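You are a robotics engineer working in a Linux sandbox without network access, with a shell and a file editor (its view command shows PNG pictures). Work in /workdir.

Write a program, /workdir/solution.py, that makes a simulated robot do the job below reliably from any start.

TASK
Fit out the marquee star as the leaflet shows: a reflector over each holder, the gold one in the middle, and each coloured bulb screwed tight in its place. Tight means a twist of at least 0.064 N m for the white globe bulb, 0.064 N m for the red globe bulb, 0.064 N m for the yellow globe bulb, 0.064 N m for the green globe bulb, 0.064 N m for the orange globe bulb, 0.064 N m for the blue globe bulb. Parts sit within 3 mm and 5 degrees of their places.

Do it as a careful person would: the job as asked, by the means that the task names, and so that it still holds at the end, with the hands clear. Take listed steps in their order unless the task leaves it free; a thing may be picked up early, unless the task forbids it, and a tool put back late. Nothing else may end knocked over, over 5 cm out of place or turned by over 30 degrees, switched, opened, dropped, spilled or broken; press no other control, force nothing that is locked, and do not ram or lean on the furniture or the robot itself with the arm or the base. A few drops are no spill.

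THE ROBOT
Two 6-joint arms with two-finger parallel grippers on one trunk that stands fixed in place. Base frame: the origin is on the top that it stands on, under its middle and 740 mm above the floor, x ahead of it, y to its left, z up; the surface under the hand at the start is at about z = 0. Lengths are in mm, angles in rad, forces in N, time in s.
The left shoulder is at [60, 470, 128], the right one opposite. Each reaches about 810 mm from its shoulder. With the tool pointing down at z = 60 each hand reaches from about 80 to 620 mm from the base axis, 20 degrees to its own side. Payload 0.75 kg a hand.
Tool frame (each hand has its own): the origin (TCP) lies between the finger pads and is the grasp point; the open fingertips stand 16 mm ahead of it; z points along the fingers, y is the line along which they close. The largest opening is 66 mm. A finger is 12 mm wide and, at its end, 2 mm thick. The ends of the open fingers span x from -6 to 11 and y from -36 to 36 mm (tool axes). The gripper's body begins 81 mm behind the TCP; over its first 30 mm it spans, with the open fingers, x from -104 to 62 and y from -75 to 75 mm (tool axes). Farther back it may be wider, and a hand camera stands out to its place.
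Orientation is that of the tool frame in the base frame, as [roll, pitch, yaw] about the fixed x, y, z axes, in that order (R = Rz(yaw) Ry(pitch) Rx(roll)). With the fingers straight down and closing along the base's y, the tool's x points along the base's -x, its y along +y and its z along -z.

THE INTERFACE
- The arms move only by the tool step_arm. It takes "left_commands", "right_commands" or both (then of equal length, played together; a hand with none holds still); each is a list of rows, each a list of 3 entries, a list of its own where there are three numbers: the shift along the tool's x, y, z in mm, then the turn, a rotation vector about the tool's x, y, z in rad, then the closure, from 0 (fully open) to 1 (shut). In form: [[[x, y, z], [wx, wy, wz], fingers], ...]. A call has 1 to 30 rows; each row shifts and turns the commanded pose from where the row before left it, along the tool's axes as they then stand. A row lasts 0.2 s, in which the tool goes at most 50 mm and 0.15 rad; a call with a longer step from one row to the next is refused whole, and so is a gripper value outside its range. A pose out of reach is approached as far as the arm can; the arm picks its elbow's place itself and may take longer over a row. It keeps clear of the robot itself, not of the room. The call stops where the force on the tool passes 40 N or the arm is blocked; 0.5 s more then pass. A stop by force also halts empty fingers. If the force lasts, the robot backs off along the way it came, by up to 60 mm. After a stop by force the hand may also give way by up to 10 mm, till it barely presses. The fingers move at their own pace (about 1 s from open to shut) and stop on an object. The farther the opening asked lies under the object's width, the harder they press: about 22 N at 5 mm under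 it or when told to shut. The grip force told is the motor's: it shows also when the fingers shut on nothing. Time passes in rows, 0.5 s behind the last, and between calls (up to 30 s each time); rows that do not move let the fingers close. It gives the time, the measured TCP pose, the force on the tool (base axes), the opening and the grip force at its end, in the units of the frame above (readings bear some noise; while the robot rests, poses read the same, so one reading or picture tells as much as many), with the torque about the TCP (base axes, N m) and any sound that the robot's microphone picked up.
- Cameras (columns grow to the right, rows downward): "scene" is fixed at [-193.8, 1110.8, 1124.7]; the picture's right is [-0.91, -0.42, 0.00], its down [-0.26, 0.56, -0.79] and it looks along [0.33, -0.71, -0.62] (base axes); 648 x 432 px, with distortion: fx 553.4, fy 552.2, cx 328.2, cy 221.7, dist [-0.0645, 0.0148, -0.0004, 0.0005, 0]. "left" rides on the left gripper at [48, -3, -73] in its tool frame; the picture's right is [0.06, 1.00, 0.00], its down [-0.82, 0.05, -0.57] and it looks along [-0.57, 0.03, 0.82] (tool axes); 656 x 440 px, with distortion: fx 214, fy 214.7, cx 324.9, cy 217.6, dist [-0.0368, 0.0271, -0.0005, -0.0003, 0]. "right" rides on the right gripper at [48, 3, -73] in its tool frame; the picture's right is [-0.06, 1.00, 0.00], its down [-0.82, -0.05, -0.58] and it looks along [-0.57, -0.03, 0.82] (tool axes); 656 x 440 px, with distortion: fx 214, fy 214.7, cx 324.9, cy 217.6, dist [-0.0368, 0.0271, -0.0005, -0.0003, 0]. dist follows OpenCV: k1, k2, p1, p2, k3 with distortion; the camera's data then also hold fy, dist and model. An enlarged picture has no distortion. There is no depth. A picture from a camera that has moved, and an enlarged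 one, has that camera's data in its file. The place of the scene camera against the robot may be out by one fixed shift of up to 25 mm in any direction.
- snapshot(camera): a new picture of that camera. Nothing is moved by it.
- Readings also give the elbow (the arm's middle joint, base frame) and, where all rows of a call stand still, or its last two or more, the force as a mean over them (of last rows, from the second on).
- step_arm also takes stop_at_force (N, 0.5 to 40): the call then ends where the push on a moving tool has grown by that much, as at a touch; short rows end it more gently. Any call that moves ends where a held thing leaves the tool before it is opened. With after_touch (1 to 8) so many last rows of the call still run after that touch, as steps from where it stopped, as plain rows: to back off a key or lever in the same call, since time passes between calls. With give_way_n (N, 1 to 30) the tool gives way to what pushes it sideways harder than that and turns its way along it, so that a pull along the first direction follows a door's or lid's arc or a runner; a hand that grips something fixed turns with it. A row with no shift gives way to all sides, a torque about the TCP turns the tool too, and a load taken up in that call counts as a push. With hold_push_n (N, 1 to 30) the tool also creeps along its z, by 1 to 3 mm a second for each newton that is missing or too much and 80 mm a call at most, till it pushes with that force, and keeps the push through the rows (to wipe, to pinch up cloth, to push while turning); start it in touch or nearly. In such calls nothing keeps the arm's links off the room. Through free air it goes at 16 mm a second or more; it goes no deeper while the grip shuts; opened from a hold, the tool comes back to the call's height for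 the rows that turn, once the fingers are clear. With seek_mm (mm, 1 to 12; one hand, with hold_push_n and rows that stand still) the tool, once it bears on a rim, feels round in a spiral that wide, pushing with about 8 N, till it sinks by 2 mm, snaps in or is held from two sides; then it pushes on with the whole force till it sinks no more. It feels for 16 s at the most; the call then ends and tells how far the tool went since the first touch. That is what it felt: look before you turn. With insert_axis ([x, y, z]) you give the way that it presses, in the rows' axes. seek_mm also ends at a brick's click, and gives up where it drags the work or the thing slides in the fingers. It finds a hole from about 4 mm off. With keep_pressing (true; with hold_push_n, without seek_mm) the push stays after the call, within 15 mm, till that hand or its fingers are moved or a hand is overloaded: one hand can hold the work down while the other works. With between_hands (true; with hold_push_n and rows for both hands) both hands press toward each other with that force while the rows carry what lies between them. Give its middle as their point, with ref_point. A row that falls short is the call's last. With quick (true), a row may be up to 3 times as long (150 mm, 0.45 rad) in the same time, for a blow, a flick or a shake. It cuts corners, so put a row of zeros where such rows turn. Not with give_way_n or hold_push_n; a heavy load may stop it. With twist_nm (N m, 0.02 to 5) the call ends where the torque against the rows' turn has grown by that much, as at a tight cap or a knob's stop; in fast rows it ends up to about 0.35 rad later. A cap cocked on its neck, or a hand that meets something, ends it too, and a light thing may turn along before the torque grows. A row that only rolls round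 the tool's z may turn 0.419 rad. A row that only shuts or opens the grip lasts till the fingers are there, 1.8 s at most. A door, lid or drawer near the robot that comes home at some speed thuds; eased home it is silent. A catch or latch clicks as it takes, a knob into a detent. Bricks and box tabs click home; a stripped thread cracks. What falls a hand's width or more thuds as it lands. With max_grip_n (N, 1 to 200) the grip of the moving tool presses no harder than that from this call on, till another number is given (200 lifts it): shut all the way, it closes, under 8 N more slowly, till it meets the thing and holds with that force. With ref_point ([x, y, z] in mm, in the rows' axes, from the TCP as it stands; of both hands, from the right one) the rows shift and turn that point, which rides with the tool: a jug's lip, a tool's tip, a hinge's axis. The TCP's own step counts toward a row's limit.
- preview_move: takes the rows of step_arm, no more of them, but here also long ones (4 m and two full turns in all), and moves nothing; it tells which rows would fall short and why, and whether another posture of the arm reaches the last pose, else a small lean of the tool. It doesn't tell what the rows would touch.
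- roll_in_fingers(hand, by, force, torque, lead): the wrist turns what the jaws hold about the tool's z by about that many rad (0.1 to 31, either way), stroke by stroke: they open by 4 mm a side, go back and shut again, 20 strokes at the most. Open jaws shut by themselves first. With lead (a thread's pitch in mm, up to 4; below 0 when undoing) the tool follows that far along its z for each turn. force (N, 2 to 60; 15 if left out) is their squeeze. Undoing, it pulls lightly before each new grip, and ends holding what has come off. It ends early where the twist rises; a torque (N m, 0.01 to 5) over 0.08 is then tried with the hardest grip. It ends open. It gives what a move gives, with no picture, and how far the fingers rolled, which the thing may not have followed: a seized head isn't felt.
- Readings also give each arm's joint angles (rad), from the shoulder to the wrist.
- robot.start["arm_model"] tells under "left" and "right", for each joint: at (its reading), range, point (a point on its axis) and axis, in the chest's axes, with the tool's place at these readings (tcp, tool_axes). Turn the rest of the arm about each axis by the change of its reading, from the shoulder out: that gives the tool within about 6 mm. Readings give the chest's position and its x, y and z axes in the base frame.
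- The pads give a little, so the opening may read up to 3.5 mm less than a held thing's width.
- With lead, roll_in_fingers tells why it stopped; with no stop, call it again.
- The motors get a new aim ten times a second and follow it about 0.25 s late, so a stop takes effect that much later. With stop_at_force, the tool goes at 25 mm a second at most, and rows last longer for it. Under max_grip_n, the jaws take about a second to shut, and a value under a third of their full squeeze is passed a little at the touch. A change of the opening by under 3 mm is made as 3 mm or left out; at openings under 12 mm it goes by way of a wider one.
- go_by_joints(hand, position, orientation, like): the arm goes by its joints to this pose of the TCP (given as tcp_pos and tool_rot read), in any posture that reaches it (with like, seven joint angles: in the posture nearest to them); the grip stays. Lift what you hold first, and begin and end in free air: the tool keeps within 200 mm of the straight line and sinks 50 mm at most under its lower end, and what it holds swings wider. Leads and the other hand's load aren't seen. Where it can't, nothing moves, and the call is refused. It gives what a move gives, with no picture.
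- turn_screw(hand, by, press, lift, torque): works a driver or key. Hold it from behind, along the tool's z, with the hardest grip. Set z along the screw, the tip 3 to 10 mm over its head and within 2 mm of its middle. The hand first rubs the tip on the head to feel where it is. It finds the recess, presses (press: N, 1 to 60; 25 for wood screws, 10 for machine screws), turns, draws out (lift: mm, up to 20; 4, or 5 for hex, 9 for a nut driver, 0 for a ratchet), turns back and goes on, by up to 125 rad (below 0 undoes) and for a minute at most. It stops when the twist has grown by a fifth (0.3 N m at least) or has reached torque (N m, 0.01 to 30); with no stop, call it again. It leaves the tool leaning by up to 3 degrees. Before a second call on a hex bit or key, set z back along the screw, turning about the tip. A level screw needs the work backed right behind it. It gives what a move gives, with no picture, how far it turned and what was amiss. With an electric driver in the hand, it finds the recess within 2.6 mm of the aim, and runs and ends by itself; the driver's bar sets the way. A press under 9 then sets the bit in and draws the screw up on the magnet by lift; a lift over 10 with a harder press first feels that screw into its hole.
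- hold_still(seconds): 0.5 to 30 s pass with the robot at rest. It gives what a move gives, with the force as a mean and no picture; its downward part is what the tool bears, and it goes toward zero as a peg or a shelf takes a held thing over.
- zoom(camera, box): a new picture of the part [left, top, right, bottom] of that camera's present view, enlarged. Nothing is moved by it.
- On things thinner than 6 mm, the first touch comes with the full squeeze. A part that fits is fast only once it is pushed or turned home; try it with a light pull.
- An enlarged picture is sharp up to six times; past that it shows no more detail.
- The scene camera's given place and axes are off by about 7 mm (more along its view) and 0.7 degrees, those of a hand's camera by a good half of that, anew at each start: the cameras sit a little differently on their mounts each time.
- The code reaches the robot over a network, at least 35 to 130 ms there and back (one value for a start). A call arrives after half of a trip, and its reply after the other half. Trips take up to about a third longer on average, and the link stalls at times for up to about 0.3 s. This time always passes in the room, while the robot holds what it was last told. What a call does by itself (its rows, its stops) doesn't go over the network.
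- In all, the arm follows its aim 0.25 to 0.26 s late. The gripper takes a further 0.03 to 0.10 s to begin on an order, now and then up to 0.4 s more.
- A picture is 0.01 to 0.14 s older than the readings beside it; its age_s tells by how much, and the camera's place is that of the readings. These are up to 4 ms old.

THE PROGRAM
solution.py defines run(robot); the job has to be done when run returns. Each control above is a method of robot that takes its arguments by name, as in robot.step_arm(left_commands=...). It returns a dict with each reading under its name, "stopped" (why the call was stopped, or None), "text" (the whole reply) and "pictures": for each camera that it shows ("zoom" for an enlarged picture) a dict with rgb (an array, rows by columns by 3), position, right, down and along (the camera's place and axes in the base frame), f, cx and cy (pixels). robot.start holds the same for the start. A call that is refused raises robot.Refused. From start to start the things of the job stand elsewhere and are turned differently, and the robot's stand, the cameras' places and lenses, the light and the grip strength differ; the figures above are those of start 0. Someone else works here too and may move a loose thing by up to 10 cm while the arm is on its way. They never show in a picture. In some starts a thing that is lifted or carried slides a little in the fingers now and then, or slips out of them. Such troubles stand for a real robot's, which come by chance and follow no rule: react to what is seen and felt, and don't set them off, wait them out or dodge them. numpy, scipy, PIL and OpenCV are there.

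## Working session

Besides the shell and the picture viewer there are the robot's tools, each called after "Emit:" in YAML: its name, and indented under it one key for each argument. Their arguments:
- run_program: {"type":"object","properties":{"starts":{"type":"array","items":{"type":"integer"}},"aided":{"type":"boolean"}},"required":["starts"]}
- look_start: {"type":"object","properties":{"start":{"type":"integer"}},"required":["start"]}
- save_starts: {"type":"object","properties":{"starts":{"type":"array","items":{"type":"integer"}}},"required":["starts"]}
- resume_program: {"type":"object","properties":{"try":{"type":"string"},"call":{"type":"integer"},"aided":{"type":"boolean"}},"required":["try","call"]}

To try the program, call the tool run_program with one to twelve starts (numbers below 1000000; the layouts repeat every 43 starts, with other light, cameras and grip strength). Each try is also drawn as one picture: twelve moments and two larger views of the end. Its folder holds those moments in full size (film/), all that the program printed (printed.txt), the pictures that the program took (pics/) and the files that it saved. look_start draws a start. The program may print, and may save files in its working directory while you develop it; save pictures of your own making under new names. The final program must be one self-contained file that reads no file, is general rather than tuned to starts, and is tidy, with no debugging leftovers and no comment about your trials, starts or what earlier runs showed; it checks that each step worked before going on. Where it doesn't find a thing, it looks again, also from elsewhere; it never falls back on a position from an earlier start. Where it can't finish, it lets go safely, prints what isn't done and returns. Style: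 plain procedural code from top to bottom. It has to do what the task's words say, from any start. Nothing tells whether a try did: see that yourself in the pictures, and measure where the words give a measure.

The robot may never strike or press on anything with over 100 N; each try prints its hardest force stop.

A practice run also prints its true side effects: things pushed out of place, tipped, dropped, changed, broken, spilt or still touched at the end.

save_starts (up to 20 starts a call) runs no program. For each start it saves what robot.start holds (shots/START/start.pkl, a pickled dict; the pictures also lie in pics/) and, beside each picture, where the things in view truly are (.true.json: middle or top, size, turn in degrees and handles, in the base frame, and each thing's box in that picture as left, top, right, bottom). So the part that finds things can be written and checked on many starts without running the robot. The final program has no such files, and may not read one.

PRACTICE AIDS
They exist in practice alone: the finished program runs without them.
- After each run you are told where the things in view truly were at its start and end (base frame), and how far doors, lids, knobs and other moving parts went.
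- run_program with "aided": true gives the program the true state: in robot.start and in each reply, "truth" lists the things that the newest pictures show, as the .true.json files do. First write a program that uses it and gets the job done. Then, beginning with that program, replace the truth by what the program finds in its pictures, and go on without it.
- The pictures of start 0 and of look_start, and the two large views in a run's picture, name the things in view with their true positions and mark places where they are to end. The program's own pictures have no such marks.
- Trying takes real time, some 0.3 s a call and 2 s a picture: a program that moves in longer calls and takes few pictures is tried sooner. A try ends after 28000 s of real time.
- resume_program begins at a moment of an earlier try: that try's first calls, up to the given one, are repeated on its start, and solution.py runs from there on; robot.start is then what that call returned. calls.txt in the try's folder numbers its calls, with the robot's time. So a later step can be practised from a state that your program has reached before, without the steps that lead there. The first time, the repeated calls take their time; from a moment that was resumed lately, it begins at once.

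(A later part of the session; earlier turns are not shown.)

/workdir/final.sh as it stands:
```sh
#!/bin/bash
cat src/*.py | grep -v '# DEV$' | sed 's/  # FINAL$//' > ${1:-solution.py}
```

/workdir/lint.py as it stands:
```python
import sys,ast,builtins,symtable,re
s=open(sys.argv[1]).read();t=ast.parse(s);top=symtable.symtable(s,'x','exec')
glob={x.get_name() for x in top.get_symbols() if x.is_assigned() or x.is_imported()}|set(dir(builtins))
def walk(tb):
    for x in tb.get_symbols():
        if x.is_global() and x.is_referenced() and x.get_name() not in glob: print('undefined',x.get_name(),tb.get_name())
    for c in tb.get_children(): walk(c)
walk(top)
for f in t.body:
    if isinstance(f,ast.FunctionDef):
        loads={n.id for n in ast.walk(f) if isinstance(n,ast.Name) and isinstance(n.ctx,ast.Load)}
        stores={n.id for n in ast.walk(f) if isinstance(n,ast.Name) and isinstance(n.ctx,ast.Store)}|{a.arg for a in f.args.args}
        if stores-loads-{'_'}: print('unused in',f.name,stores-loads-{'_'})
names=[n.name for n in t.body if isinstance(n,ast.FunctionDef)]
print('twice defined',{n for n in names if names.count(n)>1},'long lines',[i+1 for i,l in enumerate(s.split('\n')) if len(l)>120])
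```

View /workdir/runs/037_start43/film.png

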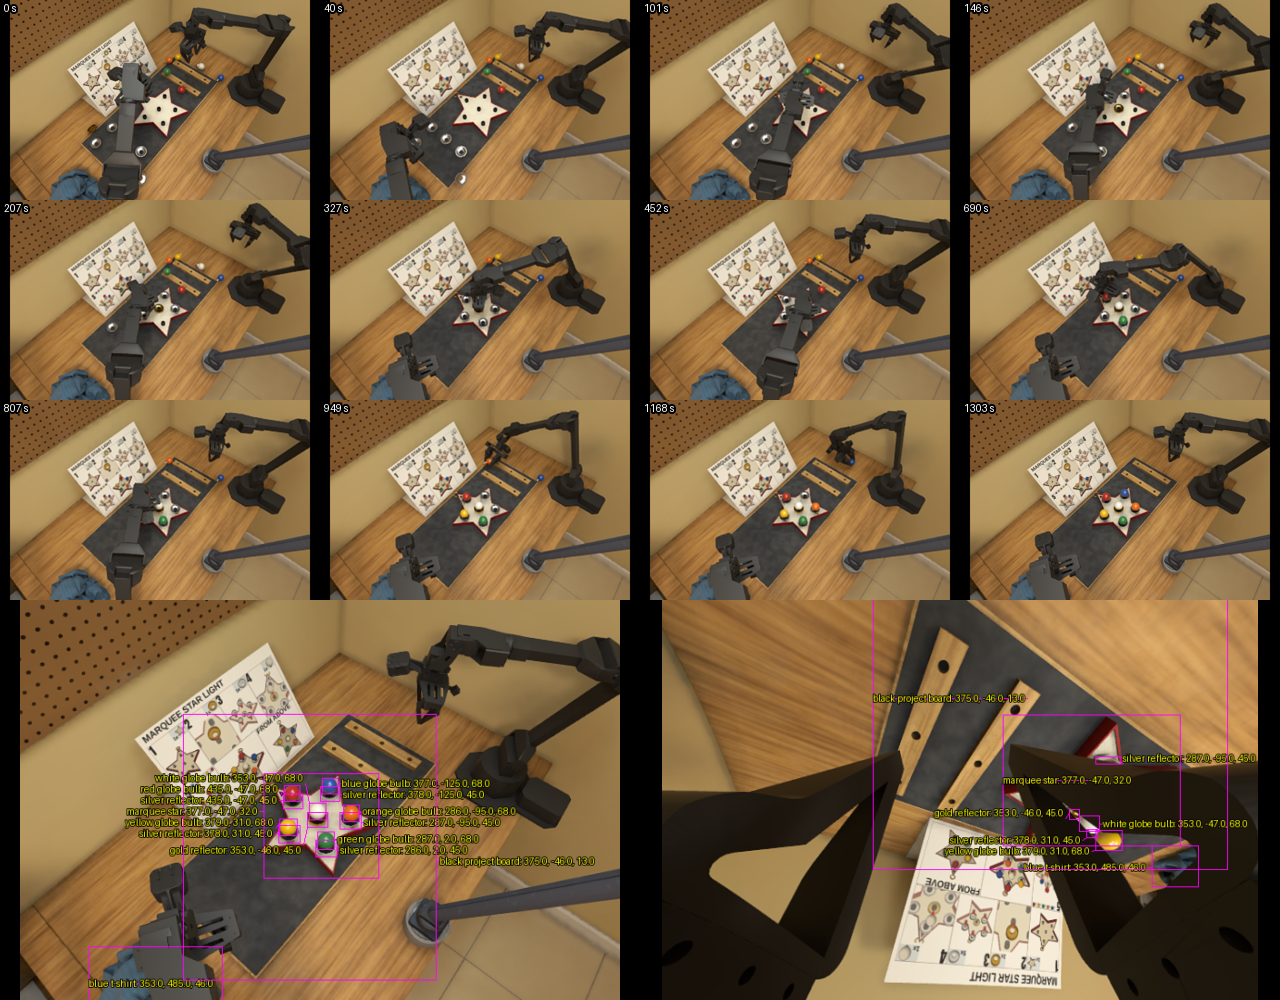

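```bash
cd /workdir && rm -rf src_037 /tmp/sv && cp -r src src_037 && ./final.sh && python3 lint.py solution.py; cp solution.py final_038.py; wc -l solution.py; grep -n "DEV\|FINAL\|say(\|kp(\|kl(\|rep(\|checkpoint\|pickle\|open(\|truth\|_LOG" solution.py; sed -n 1,150p solution.py; grep -n "^ *#" solution.py | sed -n '12,80p' | cut -c1-150
```

```text
unused in finger_edge {'outer'}
unused in any_edge {'outer', 'inner'}
twice defined set() long lines []
2107 solution.py
"""Fits out the marquee star: a reflector over each holder, then each bulb screwed tight in its place.

The arms' readings are some millimetres and degrees out, so every picture of a hand's camera is used to correct
one estimate of the arms' errors and of the places of the star and the board. Each part is found in pictures,
measured again in the fingers, steered to its holder and checked there. Lengths are in mm, angles in rad.
"""
import cv2
import numpy as np
from scipy import ndimage
from scipy.spatial.transform import Rotation

HANDS = ('left', 'right')
SIDE = {'left': 1, 'right': -1}
X, Y, Z = np.eye(3)
DEG = np.pi / 180
FIFTH = 72 * DEG


def require(condition, trouble):
    if not condition:
        raise RuntimeError(trouble)


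# ---------------------------------------------------------------- geometry

def frame(position=(0, 0, 0), rotvec=(0, 0, 0)):
    pose = np.eye(4)
    pose[:3, :3] = cv2.Rodrigues(np.array(rotvec, float))[0]
    pose[:3, 3] = position
    return pose


def turn(axis, angle):
    return frame(rotvec=axis * angle)


def inverse(pose):
    return np.linalg.inv(pose)


def carry(pose, points):
    return np.asarray(points) @ pose[:3, :3].T + pose[:3, 3]


def rotvec_of(pose):
    return Rotation.from_matrix(pose[:3, :3]).as_rotvec()


def norm(vectors):
    return np.linalg.norm(vectors, axis=-1)


def unit(vectors):
    return vectors / (norm(vectors)[..., None] + 1e-12)


def heading(angle):
    return np.stack([np.cos(angle), np.sin(angle), np.zeros_like(angle)], -1)


def angle_between(a, b):
    return np.arccos(np.clip(unit(a) @ unit(b), -1, 1))


def tilt_of(pose):
    return angle_between(pose[:3, 2], Z)


def raised(pose, height):
    return frame(Z * height) @ pose


def swing(a, b):
    """The shortest turn that takes direction a to direction b."""
    return turn(unit(np.cross(a, b)), angle_between(a, b))


def tool_pose(position, yaw=0.0, lean=0.0):
    """Fingers down; with lean > 0 they point toward the heading yaw and the camera dips."""
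    return frame(position, Z * yaw) @ turn(Y, np.pi - lean)


def lines(starts, ends, count, margin=0.06):
    share = np.linspace(margin, 1 - margin, count)[:, None]
    return starts[:, None] * (1 - share) + ends[:, None] * share


# ---------------------------------------------------------------- the arms

SHOULDER = {'left': np.array([60, 470, 127.8]), 'right': np.array([60, -470, 127.8])}
UPPER_ARM, FOREARM, HAND_LENGTH = 305.87, 300.0, 199.8
OPEN = 66.0
LOWEST = np.array([-2.6, -1.3, 0.4, -2.2, 0.25, -2.97])
HIGHEST = np.array([2.6, 1.35, 2.75, 2.2, 2.12, 2.97])

# The joints are soft: how far an aim has to lead its joint against friction, how far the joint
# sags per N m of load, and by how much its resting place scatters (rad).
STICTION = np.array([2.5, 19.0, 7.5, 1.2, 3.2, 3.0]) * 1e-3
SAG = np.array([2.95, 1.6, 14.0, 7.0]) * 1e-3
SCATTER = np.array([1.3, 2.5, 3.0, 1.8, 2.2, 2.2]) * 1e-3

# One estimate holds all that the pictures correct. Per arm: joint offsets, droop under gravity,
# base shift, tool shift and turn, and joint slack, which holds only near the present posture.
# Then x, y and yaw of the star and of the board.
OFFSET, DROOP, BASE, TOOL, SLACK = slice(0, 6), slice(6, 10), slice(10, 13), slice(13, 19), slice(19, 25)
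ARM = {'left': slice(0, 25), 'right': slice(25, 50)}
STAR, BOARD = slice(50, 53), slice(53, 56)
SLACK_SPREAD = np.array([0.12, 0.12, 0.15, 0.3, 0.3, 0.3]) * DEG
ARM_SPREAD = np.r_[np.full(6, 2.5 * DEG), np.array([0.4, 0.5, 1.0, 1.0]) * DEG, np.full(3, 1.5),
                   np.full(3, 1.0), np.full(3, 0.4 * DEG), SLACK_SPREAD]

belief = {}
arms = {}
# The hands and postures at which a move was stopped or a grasp missed.
setbacks = []


def other_hand(hand):
    return HANDS[hand == 'left']


def links(hand, q):
    """Frames of the shoulder, the elbow, the wrist and the tool."""
    shoulder = frame(SHOULDER[hand], Z * q[0]) @ turn(Y, q[1])
    elbow = shoulder @ frame(Z * UPPER_ARM, Y * q[2])
    wrist = elbow @ frame(Z * FOREARM, Z * q[3]) @ turn(Y, q[4])
    return shoulder, elbow, wrist, wrist @ frame(Z * HAND_LENGTH, Z * q[5])


def joints_of(hand, pose):
    wrist = pose[:3, 3] - HAND_LENGTH * pose[:3, 2] - SHOULDER[hand]
    bend = np.arccos(np.clip((wrist @ wrist - UPPER_ARM ** 2 - FOREARM ** 2) / (2 * UPPER_ARM * FOREARM), -1, 1))
    yaw = np.arctan2(wrist[1], wrist[0])
    pitch = (np.arctan2(np.hypot(wrist[0], wrist[1]), wrist[2])
             - np.arctan2(FOREARM * np.sin(bend), UPPER_ARM + FOREARM * np.cos(bend)))
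    rest = (turn(Z, yaw) @ turn(Y, pitch + bend))[:3, :3].T @ pose[:3, :3]
    return np.array([yaw, pitch, bend, np.arctan2(rest[1, 2], rest[0, 2]), np.arccos(np.clip(rest[2, 2], -1, 1)),
                     np.arctan2(rest[2, 1], -rest[2, 0])])


def gravity_torques(hand, q):
    """Rough load (N m) on the shoulder, elbow, forearm roll and wrist pitch."""
    shoulder, elbow, wrist, tool = links(hand, q)
    weights = np.array([carry(shoulder, Z * 150), carry(elbow, Z * 150), carry(tool, [-10, 0, -120])])
    joints = ((shoulder, 1, 0), (elbow, 1, 1), (elbow, 2, 2), (wrist, 1, 2))
    return np.array([0.009 * np.cross(link[:3, axis], Z) @ (weights[first:] - link[:3, 3]).sum(0)
                     for link, axis, first in joints])


def joint_errors(errors, torques):
595:# ---------------------------------------------------------------- the star and the board
600:# In the star's frame x points to the hanger. Holder 0 is the middle one, the others run counter-clockwise.
614:# The leaflet stands behind the board and leans back: the corners of its sheet, from the middle of its foot.
618:# The leaflet's pose in the board's frame, and by how much it may be out sideways.
620:# The parts: each a dict with kind, colour, pose (its z is the part's axis) and seat, its pose on the star or None.
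818:# ---------------------------------------------------------------- bulbs and reflectors
820:# A bulb's origin is the middle of its globe, and its cap points along -z.
822:# The collar and the cap, each as the radii and depths of the circles that bound it.
824:# A reflector's origin is the middle of its rim, and its bowl opens along +z.
826:# Radius and depth of the rim's two edges, the foot of the inner wall, the hole and the foot of the outer wall.
937:# Heights and tilts (degrees) at which a reflector comes to rest against something.
965:# Per bulb colour: the range of hue (degrees) and of saturation.
1089:# ---------------------------------------------------------------- keeping clear
1097:# The gripper in the tool frame: its rail, its camera and the box opposite; and one finger, with y from its pad.
1277:# ---------------------------------------------------------------- looking round
1279:# High places from which a hand looks across the table: x, y toward its own side, and its turn toward the other side.
1283:# Places of the board from above which all the parts show, and further ones for a part that has gone astray.
1288:# The colours and places of bulbs that a closer look did not find.
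1451:# ---------------------------------------------------------------- picking up and setting down
1453:# Per kind of part: the openings to take it and to let it go with, the grip force, and the range of its held width.
1458:# How much farther toward the fingertips a part may sit where there is no room for a deep grip.
1460:# Heights of the origins over a holder's top: of a seated reflector, and of a bulb set in and screwed home.
1462:# Places of the board's frame at which a part may be laid down.
1678:# ---------------------------------------------------------------- the reflectors
1772:# ---------------------------------------------------------------- the bulbs
1779:# With the first grips the camera sees the cap go into a holder; the others only serve to lay a bulb down better.
1786:# The wrist's angles at the start and the end of a screwing stroke.
1788:# Twists (N m), the wrist's friction included: as the cap begins to seat, when it is tight, and at the thread's end.
2035:# ---------------------------------------------------------------- the job
```

Emit:
run_program:
  starts: [48,50,42,54,56,60,63,66,69,74,78,80]
  aided: false

```text
start 48: the program ran to its end; ended at 1087 s after 997 calls; force stops 0; side effects: none; picture: runs/038_start48/film.png
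truly, at the start (base frame, mm): gold reflector middle [374.0, 273.0, 20.0], turned -90.0 degrees; silver reflector middle [540.0, 308.0, 17.0], turned -84.0 degrees; silver reflector middle [216.0, 268.0, 20.0], turned -1.0 degrees; silver reflector middle [374.0, 168.0, 20.0], turned -90.0 degrees; silver reflector middle [469.0, 168.0, 20.0], turned -90.0 degrees; silver reflector middle [279.0, 273.0, 20.0], turned -90.0 degrees; white globe bulb middle [438.0, -442.0, 20.0], turned 126.0 degrees; red globe bulb middle [360.0, -201.0, 35.0], turned 102.0 degrees; yellow globe bulb middle [512.0, -300.0, 31.0], turned -179.0 degrees; green globe bulb middle [469.0, -262.0, 42.0], turned -90.0 degrees; orange globe bulb middle [279.0, -262.0, 42.0], turned -90.0 degrees; blue globe bulb middle [277.0, -464.0, 20.0], turned -111.0 degrees; marquee star middle [376.0, -47.0, 32.0], turned -90.0 degrees; black project board middle [374.0, -47.0, 13.0], turned -90.0 degrees; marquee star leaflet middle [644.0, -47.0, 133.0], turned -90.0 degrees
truly, at the end (base frame, mm): gold reflector middle [352.0, -47.0, 45.0], turned -52.0 degrees; silver reflector middle [285.0, 2.0, 45.0], turned -81.0 degrees; silver reflector middle [376.0, -125.0, 45.0], turned 85.0 degrees; silver reflector middle [284.0, -94.0, 45.0], turned -83.0 degrees; silver reflector middle [377.0, 31.0, 45.0], turned -64.0 degrees; silver reflector middle [434.0, -47.0, 45.0], turned -5.0 degrees; white globe bulb middle [351.0, -47.0, 68.0], turned -158.0 degrees; red globe bulb middle [433.0, -47.0, 68.0], turned 140.0 degrees; yellow globe bulb middle [377.0, 31.0, 68.0], turned -93.0 degrees; green globe bulb middle [285.0, 2.0, 68.0], turned -41.0 degrees; orange globe bulb middle [285.0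, -95.0, 68.0], turned -93.0 degrees; blue globe bulb middle [376.0, -125.0, 68.0], turned -113.0 degrees; blue t-shirt middle [353.0, 485.0, 46.0], its own corners (two of the hem, then the upper outer ends) [[310.0, 386.0, 2.0], [328.0, 418.0, 1.0], [392.0, 388.0, 30.0], [378.0, 389.0, 4.0]], the middle of its top edge [374.0, 543.0, 79.0], 12% lying open; black project board middle [374.0, -47.0, 13.0], turned -90.0 degrees; marquee star middle [376.0, -47.0, 32.0], turned -90.0 degrees
The white bulb is screwed home with 0.36 N m.
The red bulb is screwed home with 0.20 N m.
The yellow bulb is screwed home with 0.23 N m.
The green bulb is screwed home with 0.18 N m.
The orange bulb is screwed home with 0.19 N m.
The blue bulb is screwed home with 0.18 N m.

start 50: the program ran to its end; ended at 1035 s after 950 calls; force stops 0; side effects: none; picture: runs/038_start50/film.png
truly, at the start (base frame, mm): gold reflector middle [539.0, 325.0, 15.0], turned -177.0 degrees; silver reflector middle [469.0, 273.0, 20.0], turned -90.0 degrees; silver reflector middle [204.0, 256.0, 15.0], turned 173.0 degrees; silver reflector middle [347.0, 156.0, 20.0], turned 176.0 degrees; silver reflector middle [469.0, 168.0, 20.0], turned -90.0 degrees; silver reflector middle [279.0, 273.0, 20.0], turned -90.0 degrees; white globe bulb middle [374.0, -367.0, 42.0], turned -90.0 degrees; red globe bulb middle [374.0, -262.0, 42.0], turned -90.0 degrees; yellow globe bulb middle [488.0, -330.0, 30.0], turned 85.0 degrees; green globe bulb middle [469.0, -262.0, 42.0], turned -90.0 degrees; orange globe bulb middle [279.0, -262.0, 42.0], turned -90.0 degrees; blue globe bulb middle [324.0, -453.0, 20.0], turned -75.0 degrees; marquee star middle [376.0, -47.0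, 32.0], turned -90.0 degrees; black project board middle [374.0, -47.0, 13.0], turned -90.0 degrees; marquee star leaflet middle [644.0, -47.0, 133.0], turned -90.0 degrees; blue t-shirt middle [353.0, 485.0, 46.0], its own corners (two of the hem, then the upper outer ends) [[310.0, 386.0, 2.0], [328.0, 418.0, 1.0], [392.0, 388.0, 30.0], [378.0, 389.0, 4.0]], the middle of its top edge [374.0, 543.0, 79.0], 12% lying open
truly, at the end (base frame, mm): gold reflector middle [352.0, -49.0, 45.0], turned 114.0 degrees; silver reflector middle [434.0, -49.0, 45.0], turned 162.0 degrees; silver reflector middle [377.0, -126.0, 45.0], turned -67.0 degrees; silver reflector middle [286.0, 0.0, 45.0], turned 79.0 degrees; silver reflector middle [377.0, 30.0, 45.0], turned -82.0 degrees; silver reflector middle [285.0, -96.0, 45.0], turned 4.0 degrees; white globe bulb middle [352.0, -48.0, 68.0], turned -78.0 degrees; red globe bulb middle [434.0, -48.0, 68.0], turned -43.0 degrees; yellow globe bulb middle [378.0, 30.0, 68.0], turned -65.0 degrees; green globe bulb middle [286.0, 0.0, 68.0], turned -89.0 degrees; orange globe bulb middle [286.0, -96.0, 68.0], turned -64.0 degrees; blue globe bulb middle [377.0, -126.0, 68.0], turned -86.0 degrees; blue t-shirt middle [353.0, 485.0, 46.0], its own corners (two of the hem, then the upper outer ends) [[310.0, 386.0, 2.0], [328.0, 418.0, 1.0], [392.0, 388.0, 30.0], [378.0, 389.0, 4.0]], the middle of its top edge [374.0, 543.0, 79.0], 12% lying open; black project board middle [374.0, -47.0, 13.0], turned -90.0 degrees; marquee star middle [376.0, -48.0, 32.0], turned -90.0 degrees
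The white bulb is screwed home with 0.26 N m.
The red bulb is screwed home with 0.23 N m.
The yellow bulb is screwed home with 0.19 N m.
The green bulb is screwed home with 0.28 N m.
The orange bulb is screwed home with 0.45 N m.
The blue bulb is screwed home with 0.18 N m.

start 42: the program ran to its end; ended at 1179 s after 1072 calls; force stops 0; side effects: none; picture: runs/038_start42/film.png
truly, at the start (base frame, mm): gold reflector middle [374.0, 273.0, 20.0], turned -90.0 degrees; silver reflector middle [469.0, 273.0, 20.0], turned -90.0 degrees; silver reflector middle [279.0, 168.0, 20.0], turned -90.0 degrees; silver reflector middle [395.0, 139.0, 20.0], turned -180.0 degrees; silver reflector middle [469.0, 168.0, 20.0], turned -90.0 degrees; silver reflector middle [279.0, 273.0, 20.0], turned -90.0 degrees; white globe bulb middle [334.0, -304.0, 30.0], turned 135.0 degrees; red globe bulb middle [397.0, -216.0, 31.0], turned 70.0 degrees; yellow globe bulb middle [507.0, -399.0, 31.0], turned -36.0 degrees; green globe bulb middle [469.0, -262.0, 42.0], turned -90.0 degrees; orange globe bulb middle [279.0, -262.0, 42.0], turned -90.0 degrees; blue globe bulb middle [377.0, -460.0, 20.0], turned -87.0 degrees; marquee star middle [376.0, -47.0, 32.0], turned -90.0 degrees; black project board middle [374.0, -47.0, 13.0], turned -90.0 degrees; marquee star leaflet middle [644.0, -47.0, 133.0], turned -90.0 degrees
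truly, at the end (base frame, mm): gold reflector middle [353.0, -47.0, 45.0], turned -53.0 degrees; silver reflector middle [434.0, -46.0, 45.0], turned -43.0 degrees; silver reflector middle [377.0, -125.0, 45.0], turned 10.0 degrees; silver reflector middle [378.0, 32.0, 45.0], turned -105.0 degrees; silver reflector middle [286.0, 2.0, 45.0], turned -68.0 degrees; silver reflector middle [286.0, -94.0, 45.0], turned -7.0 degrees; white globe bulb middle [352.0, -47.0, 68.0], turned 125.0 degrees; red globe bulb middle [434.0, -47.0, 68.0], turned -96.0 degrees; yellow globe bulb middle [378.0, 31.0, 68.0], turned 170.0 degrees; green globe bulb middle [286.0, 2.0, 68.0], turned -30.0 degrees; orange globe bulb middle [286.0, -95.0, 68.0], turned -64.0 degrees; blue globe bulb middle [378.0, -125.0, 68.0], turned -148.0 degrees; blue t-shirt middle [353.0, 485.0, 46.0], its own corners (two of the hem, then the upper outer ends) [[310.0, 386.0, 2.0], [328.0, 418.0, 1.0], [392.0, 388.0, 30.0], [378.0, 389.0, 4.0]], the middle of its top edge [374.0, 543.0, 79.0], 12% lying open; black project board middle [374.0, -47.0, 13.0], turned -90.0 degrees; marquee star middle [377.0, -47.0, 32.0], turned -90.0 degrees
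fit_bulb: the part is no longer where it was
fit_bulb: stopped in row 1 (right hand): the held thing left the tool; the commanded pose is now the measured one
The white bulb is screwed home with 0.22 N m.
The red bulb is screwed home with 0.31 N m.
The yellow bulb is screwed home with 0.24 N m.
The green bulb is screwed home with 0.22 N m.
The orange bulb is screwed home with 0.25 N m.
The blue bulb is screwed home with 0.27 N m.

start 54: the program ran to its end; ended at 1139 s after 1012 calls; force stops 0; side effects: none; picture: runs/038_start54/film.png
truly, at the start (base frame, mm): gold reflector middle [374.0, 273.0, 20.0], turned -90.0 degrees; silver reflector middle [469.0, 273.0, 20.0], turned -90.0 degrees; silver reflector middle [279.0, 168.0, 20.0], turned -90.0 degrees; silver reflector middle [394.0, 148.0, 20.0], turned -48.0 degrees; silver reflector middle [469.0, 168.0, 20.0], turned -90.0 degrees; silver reflector middle [279.0, 273.0, 20.0], turned -90.0 degrees; white globe bulb middle [381.0, -439.0, 20.0], turned 160.0 degrees; red globe bulb middle [374.0, -262.0, 42.0], turned -90.0 degrees; yellow globe bulb middle [591.0, -366.0, 24.0], turned 62.0 degrees; green globe bulb middle [524.0, -250.0, 30.0], turned -14.0 degrees; orange globe bulb middle [279.0, -262.0, 42.0], turned -90.0 degrees; blue globe bulb middle [279.0, -367.0, 42.0], turned -90.0 degrees; marquee star middle [376.0, -47.0, 32.0], turned -90.0 degrees; black project board middle [374.0, -47.0, 13.0], turned -90.0 degrees; marquee star leaflet middle [648.0, -58.0, 133.0], turned -90.0 degrees; blue t-shirt middle [353.0, 485.0, 46.0], its own corners (two of the hem, then the upper outer ends) [[310.0, 386.0, 2.0], [328.0, 418.0, 1.0], [392.0, 388.0,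 30.0], [378.0, 389.0, 4.0]], the middle of its top edge [374.0, 543.0, 79.0], 12% lying open
truly, at the end (base frame, mm): gold reflector middle [352.0, -47.0, 45.0], turned -44.0 degrees; silver reflector middle [434.0, -48.0, 45.0], turned -30.0 degrees; silver reflector middle [286.0, 2.0, 45.0], turned -93.0 degrees; silver reflector middle [378.0, 30.0, 45.0], turned -134.0 degrees; silver reflector middle [286.0, -95.0, 45.0], turned -79.0 degrees; white globe bulb middle [352.0, -47.0, 68.0], turned 174.0 degrees; red globe bulb middle [434.0, -48.0, 68.0], turned -42.0 degrees; yellow globe bulb middle [378.0, 31.0, 68.0], turned -16.0 degrees; green globe bulb middle [286.0, 1.0, 68.0], turned -152.0 degrees; orange globe bulb middle [286.0, -95.0, 68.0], turned -56.0 degrees; blue globe bulb middle [377.0, -125.0, 68.0], turned -54.0 degrees; blue t-shirt middle [353.0, 485.0, 46.0], its own corners (two of the hem, then the upper outer ends) [[310.0, 386.0, 2.0], [328.0, 418.0, 1.0], [392.0, 388.0, 30.0], [378.0, 389.0, 4.0]], the middle of its top edge [374.0, 543.0, 79.0], 12% lying open; black project board middle [374.0, -47.0, 13.0], turned -90.0 degrees; marquee star middle [376.0, -47.0, 32.0], turned -90.0 degrees
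fit_reflector: stopped in row 6 (left hand): the held thing left the tool; the commanded pose is now the measured one
The white bulb is screwed home with 0.37 N m.
The red bulb is screwed home with 0.24 N m.
The yellow bulb is screwed home with 0.24 N m.
The green bulb is screwed home with 0.27 N m.
The orange bulb is screwed home with 0.22 N m.
The blue bulb is screwed home with 0.33 N m.

start 56: the program ran to its end; ended at 1078 s after 1003 calls; force stops 0; side effects: none; picture: runs/038_start56/film.png
truly, at the start (base frame, mm): gold reflector middle [374.0, 273.0, 20.0], turned -90.0 degrees; silver reflector middle [544.0, 286.0, 15.0], turned 150.0 degrees; silver reflector middle [279.0, 168.0, 20.0], turned -90.0 degrees; silver reflector middle [374.0, 168.0, 20.0], turned -90.0 degrees; silver reflector middle [469.0, 168.0, 20.0], turned -90.0 degrees; silver reflector middle [279.0, 273.0, 20.0], turned -90.0 degrees; white globe bulb middle [407.0, -447.0, 20.0], turned -121.0 degrees; red globe bulb middle [374.0, -262.0, 42.0], turned -90.0 degrees; yellow globe bulb middle [511.0, -333.0, 30.0], turned -150.0 degrees; green globe bulb middle [469.0, -262.0, 42.0], turned -90.0 degrees; orange globe bulb middle [309.0, -221.0, 30.0], turned 95.0 degrees; blue globe bulb middle [275.0, -449.0, 20.0], turned -109.0 degrees; marquee star middle [376.0, -47.0, 32.0], turned -90.0 degrees; black project board middle [374.0, -47.0, 13.0], turned -90.0 degrees; marquee star leaflet middle [644.0, -47.0, 133.0], turned -90.0 degrees
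truly, at the end (base frame, mm): gold reflector middle [351.0, -46.0, 45.0], turned -28.0 degrees; silver reflector middle [377.0, -125.0, 45.0], turned 95.0 degrees; silver reflector middle [377.0, 31.0, 45.0], turned -53.0 degrees; silver reflector middle [285.0, 1.0, 45.0], turned -40.0 degrees; silver reflector middle [286.0, -96.0, 45.0], turned -102.0 degrees; silver reflector middle [433.0, -47.0, 45.0], turned 162.0 degrees; white globe bulb middle [352.0, -47.0, 68.0], turned -85.0 degrees; red globe bulb middle [434.0, -47.0, 68.0], turned -42.0 degrees; yellow globe bulb middle [377.0, 31.0, 68.0], turned -63.0 degrees; green globe bulb middle [286.0, 1.0, 68.0], turned -91.0 degrees; orange globe bulb middle [286.0, -95.0, 68.0], turned -141.0 degrees; blue globe bulb middle [377.0, -125.0, 68.0], turned -37.0 degrees; blue t-shirt middle [353.0, 484.0, 46.0], its own corners (two of the hem, then the upper outer ends) [[311.0, 386.0, 2.0], [329.0, 418.0, 1.0], [392.0, 387.0, 30.0], [379.0, 388.0, 4.0]], the middle of its top edge [374.0, 543.0, 79.0], 12% lying open; black project board middle [374.0, -47.0, 13.0], turned -90.0 degrees; marquee star middle [376.0, -47.0, 32.0], turned -90.0 degrees
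fit_bulb: the bulb is no longer where it was
The white bulb is screwed home with 0.28 N m.
The red bulb is screwed home with 0.31 N m.
The yellow bulb is screwed home with 0.21 N m.
The green bulb is screwed home with 0.22 N m.
The orange bulb is screwed home with 0.32 N m.
The blue bulb is screwed home with 0.38 N m.

start 60: the program ran to its end; ended at 1172 s after 1041 calls; force stops 1, the hardest at 40 N; side effects: none; picture: runs/038_start60/film.png
truly, at the start (base frame, mm): gold reflector middle [374.0, 273.0, 20.0], turned -90.0 degrees; silver reflector middle [469.0, 273.0, 20.0], turned -90.0 degrees; silver reflector middle [279.0, 168.0, 20.0], turned -90.0 degrees; silver reflector middle [374.0, 168.0, 20.0], turned -90.0 degrees; silver reflector middle [495.0, 154.0, 20.0], turned 7.0 degrees; silver reflector middle [279.0, 273.0, 20.0], turned -90.0 degrees; white globe bulb middle [374.0, -367.0, 42.0], turned -90.0 degrees; red globe bulb middle [374.0, -262.0, 42.0], turned -90.0 degrees; yellow globe bulb middle [469.0, -367.0, 42.0], turned -90.0 degrees; green globe bulb middle [469.0, -262.0, 42.0], turned -90.0 degrees; orange globe bulb middle [279.0, -262.0, 42.0], turned -90.0 degrees; blue globe bulb middle [409.0, -439.0, 19.0], turned -92.0 degrees; marquee star middle [376.0, -47.0, 32.0], turned -90.0 degrees; black project board middle [374.0, -47.0, 13.0], turned -90.0 degrees; marquee star leaflet middle [648.0, -86.0, 133.0], turned -91.0 degrees; blue t-shirt middle [353.0, 484.0, 46.0], its own corners (two of the hem, then the upper outer ends) [[311.0, 386.0, 2.0], [329.0, 418.0, 1.0], [392.0, 387.0, 30.0], [379.0, 388.0, 4.0]], the middle of its top edge [374.0, 543.0, 79.0], 12% lying open
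truly, at the end (base frame, mm): gold reflector middle [350.0, -47.0, 45.0], turned -42.0 degrees; silver reflector middle [433.0, -48.0, 45.0], turned -41.0 degrees; silver reflector middle [285.0, 0.0, 45.0], turned -87.0 degrees; silver reflector middle [376.0, -125.0, 45.0], turned 4.0 degrees; silver reflector middle [376.0, 31.0, 45.0], turned -101.0 degrees; silver reflector middle [284.0, -95.0, 45.0], turned 4.0 degrees; white globe bulb middle [351.0, -47.0, 68.0], turned -78.0 degrees; red globe bulb middle [433.0, -47.0, 68.0], turned -8.0 degrees; yellow globe bulb middle [376.0, 31.0, 68.0], turned -88.0 degrees; green globe bulb middle [284.0, 1.0, 68.0], turned -90.0 degrees; orange globe bulb middle [284.0, -95.0, 68.0], turned 115.0 degrees; blue globe bulb middle [376.0, -125.0, 68.0], turned -29.0 degrees; blue t-shirt middle [353.0, 484.0, 46.0], its own corners (two of the hem, then the upper outer ends) [[311.0, 386.0, 2.0], [329.0, 418.0, 1.0], [392.0, 387.0, 30.0], [379.0, 388.0, 4.0]], the middle of its top edge [374.0, 543.0, 79.0], 12% lying open; black project board middle [374.0, -47.0, 13.0], turned -90.0 degrees; marquee star middle [375.0, -47.0, 32.0], turned -90.0 degrees
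fit_reflector: the part is no longer where it was
fit_bulb: stopped in row 1 (right hand): the force on the tool passed its limit at 40 N (the readings are from after the stop); the commanded pose is now the measured one
The white bulb is screwed home with 0.51 N m.
The red bulb is screwed home with 0.22 N m.
The yellow bulb is screwed home with 0.45 N m.
The green bulb is screwed home with 0.20 N m.
The orange bulb is screwed home with 0.35 N m.
The blue bulb is screwed home with 0.17 N m.

start 63: the program ran to its end; ended at 1068 s after 981 calls; force stops 0; side effects: none; picture: runs/038_start63/film.png
truly, at the start (base frame, mm): gold reflector middle [374.0, 273.0, 20.0], turned -90.0 degrees; silver reflector middle [544.0, 278.0, 15.0], turned 22.0 degrees; silver reflector middle [279.0, 168.0, 20.0], turned -90.0 degrees; silver reflector middle [374.0, 168.0, 20.0], turned -90.0 degrees; silver reflector middle [469.0, 148.0, 20.0], turned -31.0 degrees; silver reflector middle [206.0, 289.0, 16.0], turned 99.0 degrees; white globe bulb middle [394.0, -457.0, 20.0], turned 1.0 degrees; red globe bulb middle [374.0, -262.0, 42.0], turned -90.0 degrees; yellow globe bulb middle [526.0, -390.0, 30.0], turned -155.0 degrees; green globe bulb middle [394.0, -220.0, 27.0], turned 137.0 degrees; orange globe bulb middle [279.0, -262.0, 42.0], turned -90.0 degrees; blue globe bulb middle [276.0, -462.0, 20.0], turned -134.0 degrees; marquee star middle [376.0, -47.0, 32.0], turned -90.0 degrees; black project board middle [374.0, -47.0, 13.0], turned -90.0 degrees; marquee star leaflet middle [644.0, -47.0, 133.0], turned -90.0 degrees; blue t-shirt middle [353.0, 484.0, 46.0], its own corners (two of the hem, then the upper outer ends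) [[311.0, 386.0, 2.0], [329.0, 418.0, 1.0], [392.0, 387.0, 30.0], [379.0, 388.0, 4.0]], the middle of its top edge [374.0, 543.0, 79.0], 12% lying open
truly, at the end (base frame, mm): gold reflector middle [351.0, -46.0, 45.0], turned -29.0 degrees; silver reflector middle [377.0, -125.0, 45.0], turned -46.0 degrees; silver reflector middle [286.0, -95.0, 45.0], turned -66.0 degrees; silver reflector middle [285.0, 2.0, 45.0], turned -42.0 degrees; silver reflector middle [377.0, 32.0, 45.0], turned 3.0 degrees; silver reflector middle [433.0, -47.0, 45.0], turned -144.0 degrees; white globe bulb middle [351.0, -46.0, 68.0], turned -147.0 degrees; red globe bulb middle [433.0, -46.0, 68.0], turned -102.0 degrees; yellow globe bulb middle [377.0, 32.0, 68.0], turned -160.0 degrees; green globe bulb middle [285.0, 2.0, 68.0], turned 165.0 degrees; orange globe bulb middle [285.0, -95.0, 68.0], turned -91.0 degrees; blue globe bulb middle [377.0, -124.0, 68.0], turned -88.0 degrees; blue t-shirt middle [353.0, 484.0, 46.0], its own corners (two of the hem, then the upper outer ends) [[311.0, 386.0, 2.0], [329.0, 418.0, 1.0], [392.0, 387.0, 30.0], [379.0, 388.0, 4.0]], the middle of its top edge [374.0, 543.0, 79.0], 12% lying open; black project board middle [374.0, -47.0, 13.0], turned -90.0 degrees; marquee star middle [376.0, -46.0, 32.0], turned -90.0 degrees
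The white bulb is screwed home with 0.18 N m.
The red bulb is screwed home with 0.33 N m.
The yellow bulb is screwed home with 0.20 N m.
The green bulb is screwed home with 0.22 N m.
The orange bulb is screwed home with 0.49 N m.
The blue bulb is screwed home with 0.20 N m.

start 66: the program ran to its end; ended at 1313 s after 1151 calls; force stops 0; side effects: none; picture: runs/038_start66/film.png
truly, at the start (base frame, mm): gold reflector middle [374.0, 273.0, 20.0], turned -90.0 degrees; silver reflector middle [469.0, 273.0, 20.0], turned -90.0 degrees; silver reflector middle [290.0, 149.0, 20.0], turned -73.0 degrees; silver reflector middle [374.0, 168.0, 20.0], turned -90.0 degrees; silver reflector middle [469.0, 168.0, 20.0], turned -90.0 degrees; silver reflector middle [279.0, 273.0, 20.0], turned -90.0 degrees; white globe bulb middle [436.0, -541.0, 17.0], turned 127.0 degrees; red globe bulb middle [374.0, -262.0, 42.0], turned -90.0 degrees; yellow globe bulb middle [575.0, -348.0, 16.0], turned 16.0 degrees; green globe bulb middle [456.0, -190.0, 35.0], turned 7.0 degrees; orange globe bulb middle [514.0, -299.0, 30.0], turned 162.0 degrees; blue globe bulb middle [282.0, -437.0, 20.0], turned 83.0 degrees; marquee star middle [376.0, -47.0, 32.0], turned -90.0 degrees; black project board middle [374.0, -47.0, 13.0], turned -90.0 degrees; marquee star leaflet middle [648.0, -8.0, 133.0], turned -91.0 degrees
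truly, at the end (base frame, mm): gold reflector middle [350.0, -48.0, 45.0], turned -42.0 degrees; silver reflector middle [433.0, -48.0, 45.0], turned 162.0 degrees; silver reflector middle [376.0, -126.0, 45.0], turned 20.0 degrees; silver reflector middle [376.0, 30.0, 45.0], turned -69.0 degrees; silver reflector middle [284.0, 0.0, 45.0], turned -40.0 degrees; silver reflector middle [285.0, -97.0, 45.0], turned -18.0 degrees; white globe bulb middle [351.0, -48.0, 68.0], turned -169.0 degrees; red globe bulb middle [433.0, -48.0, 68.0], turned -55.0 degrees; yellow globe bulb middle [376.0, 30.0, 68.0], turned -152.0 degrees; green globe bulb middle [284.0, 0.0, 68.0], turned -45.0 degrees; orange globe bulb middle [285.0, -97.0, 68.0], turned -27.0 degrees; blue globe bulb middle [376.0, -126.0, 68.0], turned -84.0 degrees; blue t-shirt middle [353.0, 484.0, 46.0], its own corners (two of the hem, then the upper outer ends) [[311.0, 386.0, 2.0], [329.0, 418.0, 1.0], [392.0, 387.0, 30.0], [379.0, 388.0, 4.0]], the middle of its top edge [374.0, 543.0, 79.0], 12% lying open; black project board middle [374.0, -47.0, 13.0], turned -90.0 degrees; marquee star middle [375.0, -48.0, 32.0], turned -90.0 degrees
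The white bulb is screwed home with 0.17 N m.
The red bulb is screwed home with 0.31 N m.
The yellow bulb is screwed home with 0.24 N m.
The green bulb is screwed home with 0.23 N m.
The orange bulb is screwed home with 0.25 N m.
The blue bulb is screwed home with 0.32 N m.

start 69: the program ran to its end; ended at 1220 s after 1080 calls; force stops 0; side effects: none; picture: runs/038_start69/film.png
truly, at the start (base frame, mm): gold reflector middle [374.0, 273.0, 20.0], turned -90.0 degrees; silver reflector middle [544.0, 260.0, 15.0], turned -103.0 degrees; silver reflector middle [280.0, 153.0, 20.0], turned -1.0 degrees; silver reflector middle [374.0, 168.0, 20.0], turned -90.0 degrees; silver reflector middle [469.0, 168.0, 20.0], turned -90.0 degrees; silver reflector middle [279.0, 273.0, 20.0], turned -90.0 degrees; white globe bulb middle [214.0, -444.0, 20.0], turned 118.0 degrees; red globe bulb middle [377.0, -218.0, 35.0], turned 60.0 degrees; yellow globe bulb middle [515.0, -340.0, 30.0], turned -156.0 degrees; green globe bulb middle [461.0, -208.0, 31.0], turned 122.0 degrees; orange globe bulb middle [279.0, -262.0, 42.0], turned -90.0 degrees; blue globe bulb middle [382.0, -605.0, 20.0], turned -90.0 degrees; marquee star middle [376.0, -47.0, 32.0], turned -90.0 degrees; black project board middle [374.0, -47.0, 13.0], turned -90.0 degrees; marquee star leaflet middle [649.0, -34.0, 133.0], turned -89.0 degrees
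truly, at the end (base frame, mm): gold reflector middle [352.0, -47.0, 45.0], turned -39.0 degrees; silver reflector middle [378.0, -125.0, 45.0], turned -165.0 degrees; silver reflector middle [287.0, -96.0, 45.0], turned 95.0 degrees; silver reflector middle [377.0, 31.0, 45.0], turned -55.0 degrees; silver reflector middle [285.0, 1.0, 45.0], turned -151.0 degrees; silver reflector middle [434.0, -46.0, 45.0], turned 162.0 degrees; white globe bulb middle [352.0, -47.0, 68.0], turned -140.0 degrees; red globe bulb middle [434.0, -46.0, 68.0], turned -101.0 degrees; yellow globe bulb middle [376.0, 31.0, 68.0], turned -169.0 degrees; green globe bulb middle [285.0, 0.0, 68.0], turned -84.0 degrees; orange globe bulb middle [286.0, -96.0, 68.0], turned -96.0 degrees; blue globe bulb middle [378.0, -125.0, 68.0], turned 94.0 degrees; blue t-shirt middle [353.0, 484.0, 46.0], its own corners (two of the hem, then the upper outer ends) [[311.0, 386.0, 2.0], [329.0, 418.0, 1.0], [392.0, 387.0, 30.0], [379.0, 388.0, 4.0]], the middle of its top edge [374.0, 543.0, 79.0], 12% lying open; black project board middle [374.0, -47.0, 13.0], turned -90.0 degrees; marquee star middle [376.0, -47.0, 32.0], turned -89.0 degrees
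fit_reflector: the part is no longer where it was
The white bulb is screwed home with 0.19 N m.
The red bulb is screwed home with 0.27 N m.
The yellow bulb is screwed home with 0.23 N m.
The green bulb is screwed home with 0.29 N m.
The orange bulb is screwed home with 0.18 N m.
The blue bulb is screwed home with 0.37 N m.

start 74: the program ran to its end; ended at 1085 s after 948 calls; force stops 0; side effects: none; picture: runs/038_start74/film.png
truly, at the start (base frame, mm): gold reflector middle [544.0, 278.0, 15.0], turned 41.0 degrees; silver reflector middle [469.0, 273.0, 20.0], turned -90.0 degrees; silver reflector middle [279.0, 168.0, 20.0], turned -90.0 degrees; silver reflector middle [374.0, 168.0, 20.0], turned -90.0 degrees; silver reflector middle [469.0, 168.0, 20.0], turned -90.0 degrees; silver reflector middle [279.0, 273.0, 20.0], turned -90.0 degrees; white globe bulb middle [396.0, -491.0, 17.0], turned -44.0 degrees; red globe bulb middle [374.0, -262.0, 42.0], turned -90.0 degrees; yellow globe bulb middle [618.0, -325.0, 17.0], turned -126.0 degrees; green globe bulb middle [469.0, -262.0, 42.0], turned -90.0 degrees; orange globe bulb middle [279.0, -262.0, 42.0], turned -90.0 degrees; blue globe bulb middle [287.0, -457.0, 20.0], turned -2.0 degrees; marquee star middle [376.0, -47.0, 32.0], turned -90.0 degrees; black project board middle [374.0, -47.0, 13.0], turned -90.0 degrees; marquee star leaflet middle [644.0, -47.0, 133.0], turned -90.0 degrees
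truly, at the end (base frame, mm): gold reflector middle [352.0, -45.0, 45.0], turned -11.0 degrees; silver reflector middle [378.0, -123.0, 45.0], turned 126.0 degrees; silver reflector middle [378.0, 32.0, 45.0], turned -55.0 degrees; silver reflector middle [286.0, 3.0, 45.0], turned -28.0 degrees; silver reflector middle [287.0, -94.0, 45.0], turned -103.0 degrees; silver reflector middle [435.0, -46.0, 45.0], turned -6.0 degrees; white globe bulb middle [353.0, -46.0, 68.0], turned 11.0 degrees; red globe bulb middle [435.0, -45.0, 68.0], turned -43.0 degrees; yellow globe bulb middle [378.0, 32.0, 68.0], turned 34.0 degrees; green globe bulb middle [286.0, 3.0, 68.0], turned -42.0 degrees; orange globe bulb middle [287.0, -94.0, 68.0], turned -55.0 degrees; blue globe bulb middle [378.0, -123.0, 68.0], turned -101.0 degrees; blue t-shirt middle [353.0, 484.0, 46.0], its own corners (two of the hem, then the upper outer ends) [[311.0, 386.0, 2.0], [329.0, 418.0, 1.0], [392.0, 387.0, 30.0], [379.0, 388.0, 4.0]], the middle of its top edge [374.0, 543.0, 79.0], 12% lying open; black project board middle [374.0, -47.0, 13.0], turned -90.0 degrees; marquee star middle [377.0, -46.0, 32.0], turned -90.0 degrees
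The white bulb is screwed home with 0.22 N m.
The red bulb is screwed home with 0.23 N m.
The yellow bulb is screwed home with 0.17 N m.
The green bulb is screwed home with 0.19 N m.
The orange bulb is screwed home with 0.29 N m.
The blue bulb is screwed home with 0.41 N m.

start 78: the program ran to its end; ended at 1193 s after 1047 calls; force stops 1, the hardest at 40 N; side effects: none; picture: runs/038_start78/film.png
truly, at the start (base frame, mm): gold reflector middle [374.0, 273.0, 20.0], turned -90.0 degrees; silver reflector middle [540.0, 318.0, 15.0], turned 162.0 degrees; silver reflector middle [279.0, 168.0, 20.0], turned -90.0 degrees; silver reflector middle [372.0, 147.0, 20.0], turned -96.0 degrees; silver reflector middle [494.0, 158.0, 20.0], turned 0.0 degrees; silver reflector middle [279.0, 273.0, 20.0], turned -90.0 degrees; white globe bulb middle [374.0, -367.0, 42.0], turned -90.0 degrees; red globe bulb middle [374.0, -262.0, 42.0], turned -90.0 degrees; yellow globe bulb middle [507.0, -427.0, 20.0], turned -38.0 degrees; green globe bulb middle [516.0, -263.0, 31.0], turned -13.0 degrees; orange globe bulb middle [279.0, -262.0, 42.0], turned -90.0 degrees; blue globe bulb middle [310.0, -453.0, 20.0], turned -82.0 degrees; marquee star middle [376.0, -47.0, 32.0], turned -90.0 degrees; black project board middle [374.0, -47.0, 13.0], turned -90.0 degrees; marquee star leaflet middle [644.0, -47.0, 133.0], turned -90.0 degrees; blue t-shirt middle [353.0, 484.0, 46.0], its own corners (two of the hem, then the upper outer ends) [[311.0, 386.0, 2.0], [329.0, 418.0, 1.0], [392.0, 387.0, 30.0], [379.0, 388.0, 4.0]], the middle of its top edge [374.0, 543.0, 79.0], 12% lying open
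truly, at the end (base frame, mm): gold reflector middle [352.0, -48.0, 45.0], turned -29.0 degrees; silver reflector middle [377.0, -125.0, 45.0], turned 59.0 degrees; silver reflector middle [377.0, 31.0, 45.0], turned -53.0 degrees; silver reflector middle [284.0, 0.0, 45.0], turned -35.0 degrees; silver reflector middle [285.0, -96.0, 45.0], turned -26.0 degrees; silver reflector middle [433.0, -47.0, 45.0], turned 162.0 degrees; white globe bulb middle [351.0, -47.0, 68.0], turned -77.0 degrees; red globe bulb middle [433.0, -47.0, 68.0], turned -43.0 degrees; yellow globe bulb middle [376.0, 31.0, 68.0], turned 145.0 degrees; green globe bulb middle [285.0, 1.0, 68.0], turned 51.0 degrees; orange globe bulb middle [285.0, -96.0, 68.0], turned -66.0 degrees; blue globe bulb middle [376.0, -125.0, 68.0], turned -109.0 degrees; blue t-shirt middle [353.0, 484.0, 46.0], its own corners (two of the hem, then the upper outer ends) [[311.0, 386.0, 2.0], [329.0, 418.0, 1.0], [392.0, 387.0, 30.0], [379.0, 388.0, 4.0]], the middle of its top edge [374.0, 543.0, 79.0], 12% lying open; black project board middle [374.0, -47.0, 13.0], turned -90.0 degrees; marquee star middle [375.0, -47.0, 32.0], turned -90.0 degrees
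fit_bulb: stopped in row 1 (right hand): the force on the tool passed its limit at 40 N (the readings are from after the stop); the commanded pose is now the measured one
The white bulb is screwed home with 0.27 N m.
The red bulb is screwed home with 0.27 N m.
The yellow bulb is screwed home with 0.34 N m.
The green bulb is screwed home with 0.23 N m.
The orange bulb is screwed home with 0.42 N m.
The blue bulb is screwed home with 0.22 N m.

start 80: the program ran to its end; ended at 1171 s after 1024 calls; force stops 0; side effects: none; picture: runs/038_start80/film.png
truly, at the start (base frame, mm): gold reflector middle [374.0, 273.0, 20.0], turned -90.0 degrees; silver reflector middle [543.0, 248.0, 15.0], turned 163.0 degrees; silver reflector middle [279.0, 168.0, 20.0], turned -90.0 degrees; silver reflector middle [374.0, 168.0, 20.0], turned -90.0 degrees; silver reflector middle [469.0, 168.0, 20.0], turned -90.0 degrees; silver reflector middle [279.0, 273.0, 20.0], turned -90.0 degrees; white globe bulb middle [346.0, -484.0, 16.0], turned -108.0 degrees; red globe bulb middle [374.0, -262.0, 42.0], turned -90.0 degrees; yellow globe bulb middle [515.0, -352.0, 31.0], turned -155.0 degrees; green globe bulb middle [506.0, -195.0, 31.0], turned 94.0 degrees; orange globe bulb middle [268.0, -215.0, 31.0], turned 138.0 degrees; blue globe bulb middle [279.0, -511.0, 17.0], turned 42.0 degrees; marquee star middle [376.0, -47.0, 32.0], turned -90.0 degrees; black project board middle [374.0, -47.0, 13.0], turned -90.0 degrees; marquee star leaflet middle [644.0, -47.0, 133.0], turned -90.0 degrees
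truly, at the end (base frame, mm): gold reflector middle [352.0, -46.0, 45.0], turned -44.0 degrees; silver reflector middle [377.0, -125.0, 45.0], turned 103.0 degrees; silver reflector middle [285.0, -95.0, 45.0], turned -63.0 degrees; silver reflector middle [285.0, 2.0, 45.0], turned -106.0 degrees; silver reflector middle [377.0, 31.0, 45.0], turned -64.0 degrees; silver reflector middle [433.0, -47.0, 45.0], turned 4.0 degrees; white globe bulb middle [352.0, -47.0, 68.0], turned -108.0 degrees; red globe bulb middle [434.0, -47.0, 68.0], turned -53.0 degrees; yellow globe bulb middle [377.0, 31.0, 68.0], turned -176.0 degrees; green globe bulb middle [285.0, 1.0, 68.0], turned 104.0 degrees; orange globe bulb middle [285.0, -95.0, 68.0], turned 103.0 degrees; blue globe bulb middle [377.0, -125.0, 68.0], turned -151.0 degrees; blue t-shirt middle [353.0, 484.0, 46.0], its own corners (two of the hem, then the upper outer ends) [[311.0, 386.0, 2.0], [329.0, 418.0, 1.0], [392.0, 387.0, 30.0], [379.0, 388.0, 4.0]], the middle of its top edge [374.0, 543.0, 79.0], 12% lying open; black project board middle [374.0, -47.0, 13.0], turned -90.0 degrees; marquee star middle [376.0, -47.0, 32.0], turned -90.0 degrees
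fit_reflector: the part is no longer where it was
The white bulb is screwed home with 0.23 N m.
The red bulb is screwed home with 0.19 N m.
The yellow bulb is screwed home with 0.25 N m.
The green bulb is screwed home with 0.41 N m.
The orange bulb is screwed home with 0.17 N m.
The blue bulb is screwed home with 0.28 N m.
```

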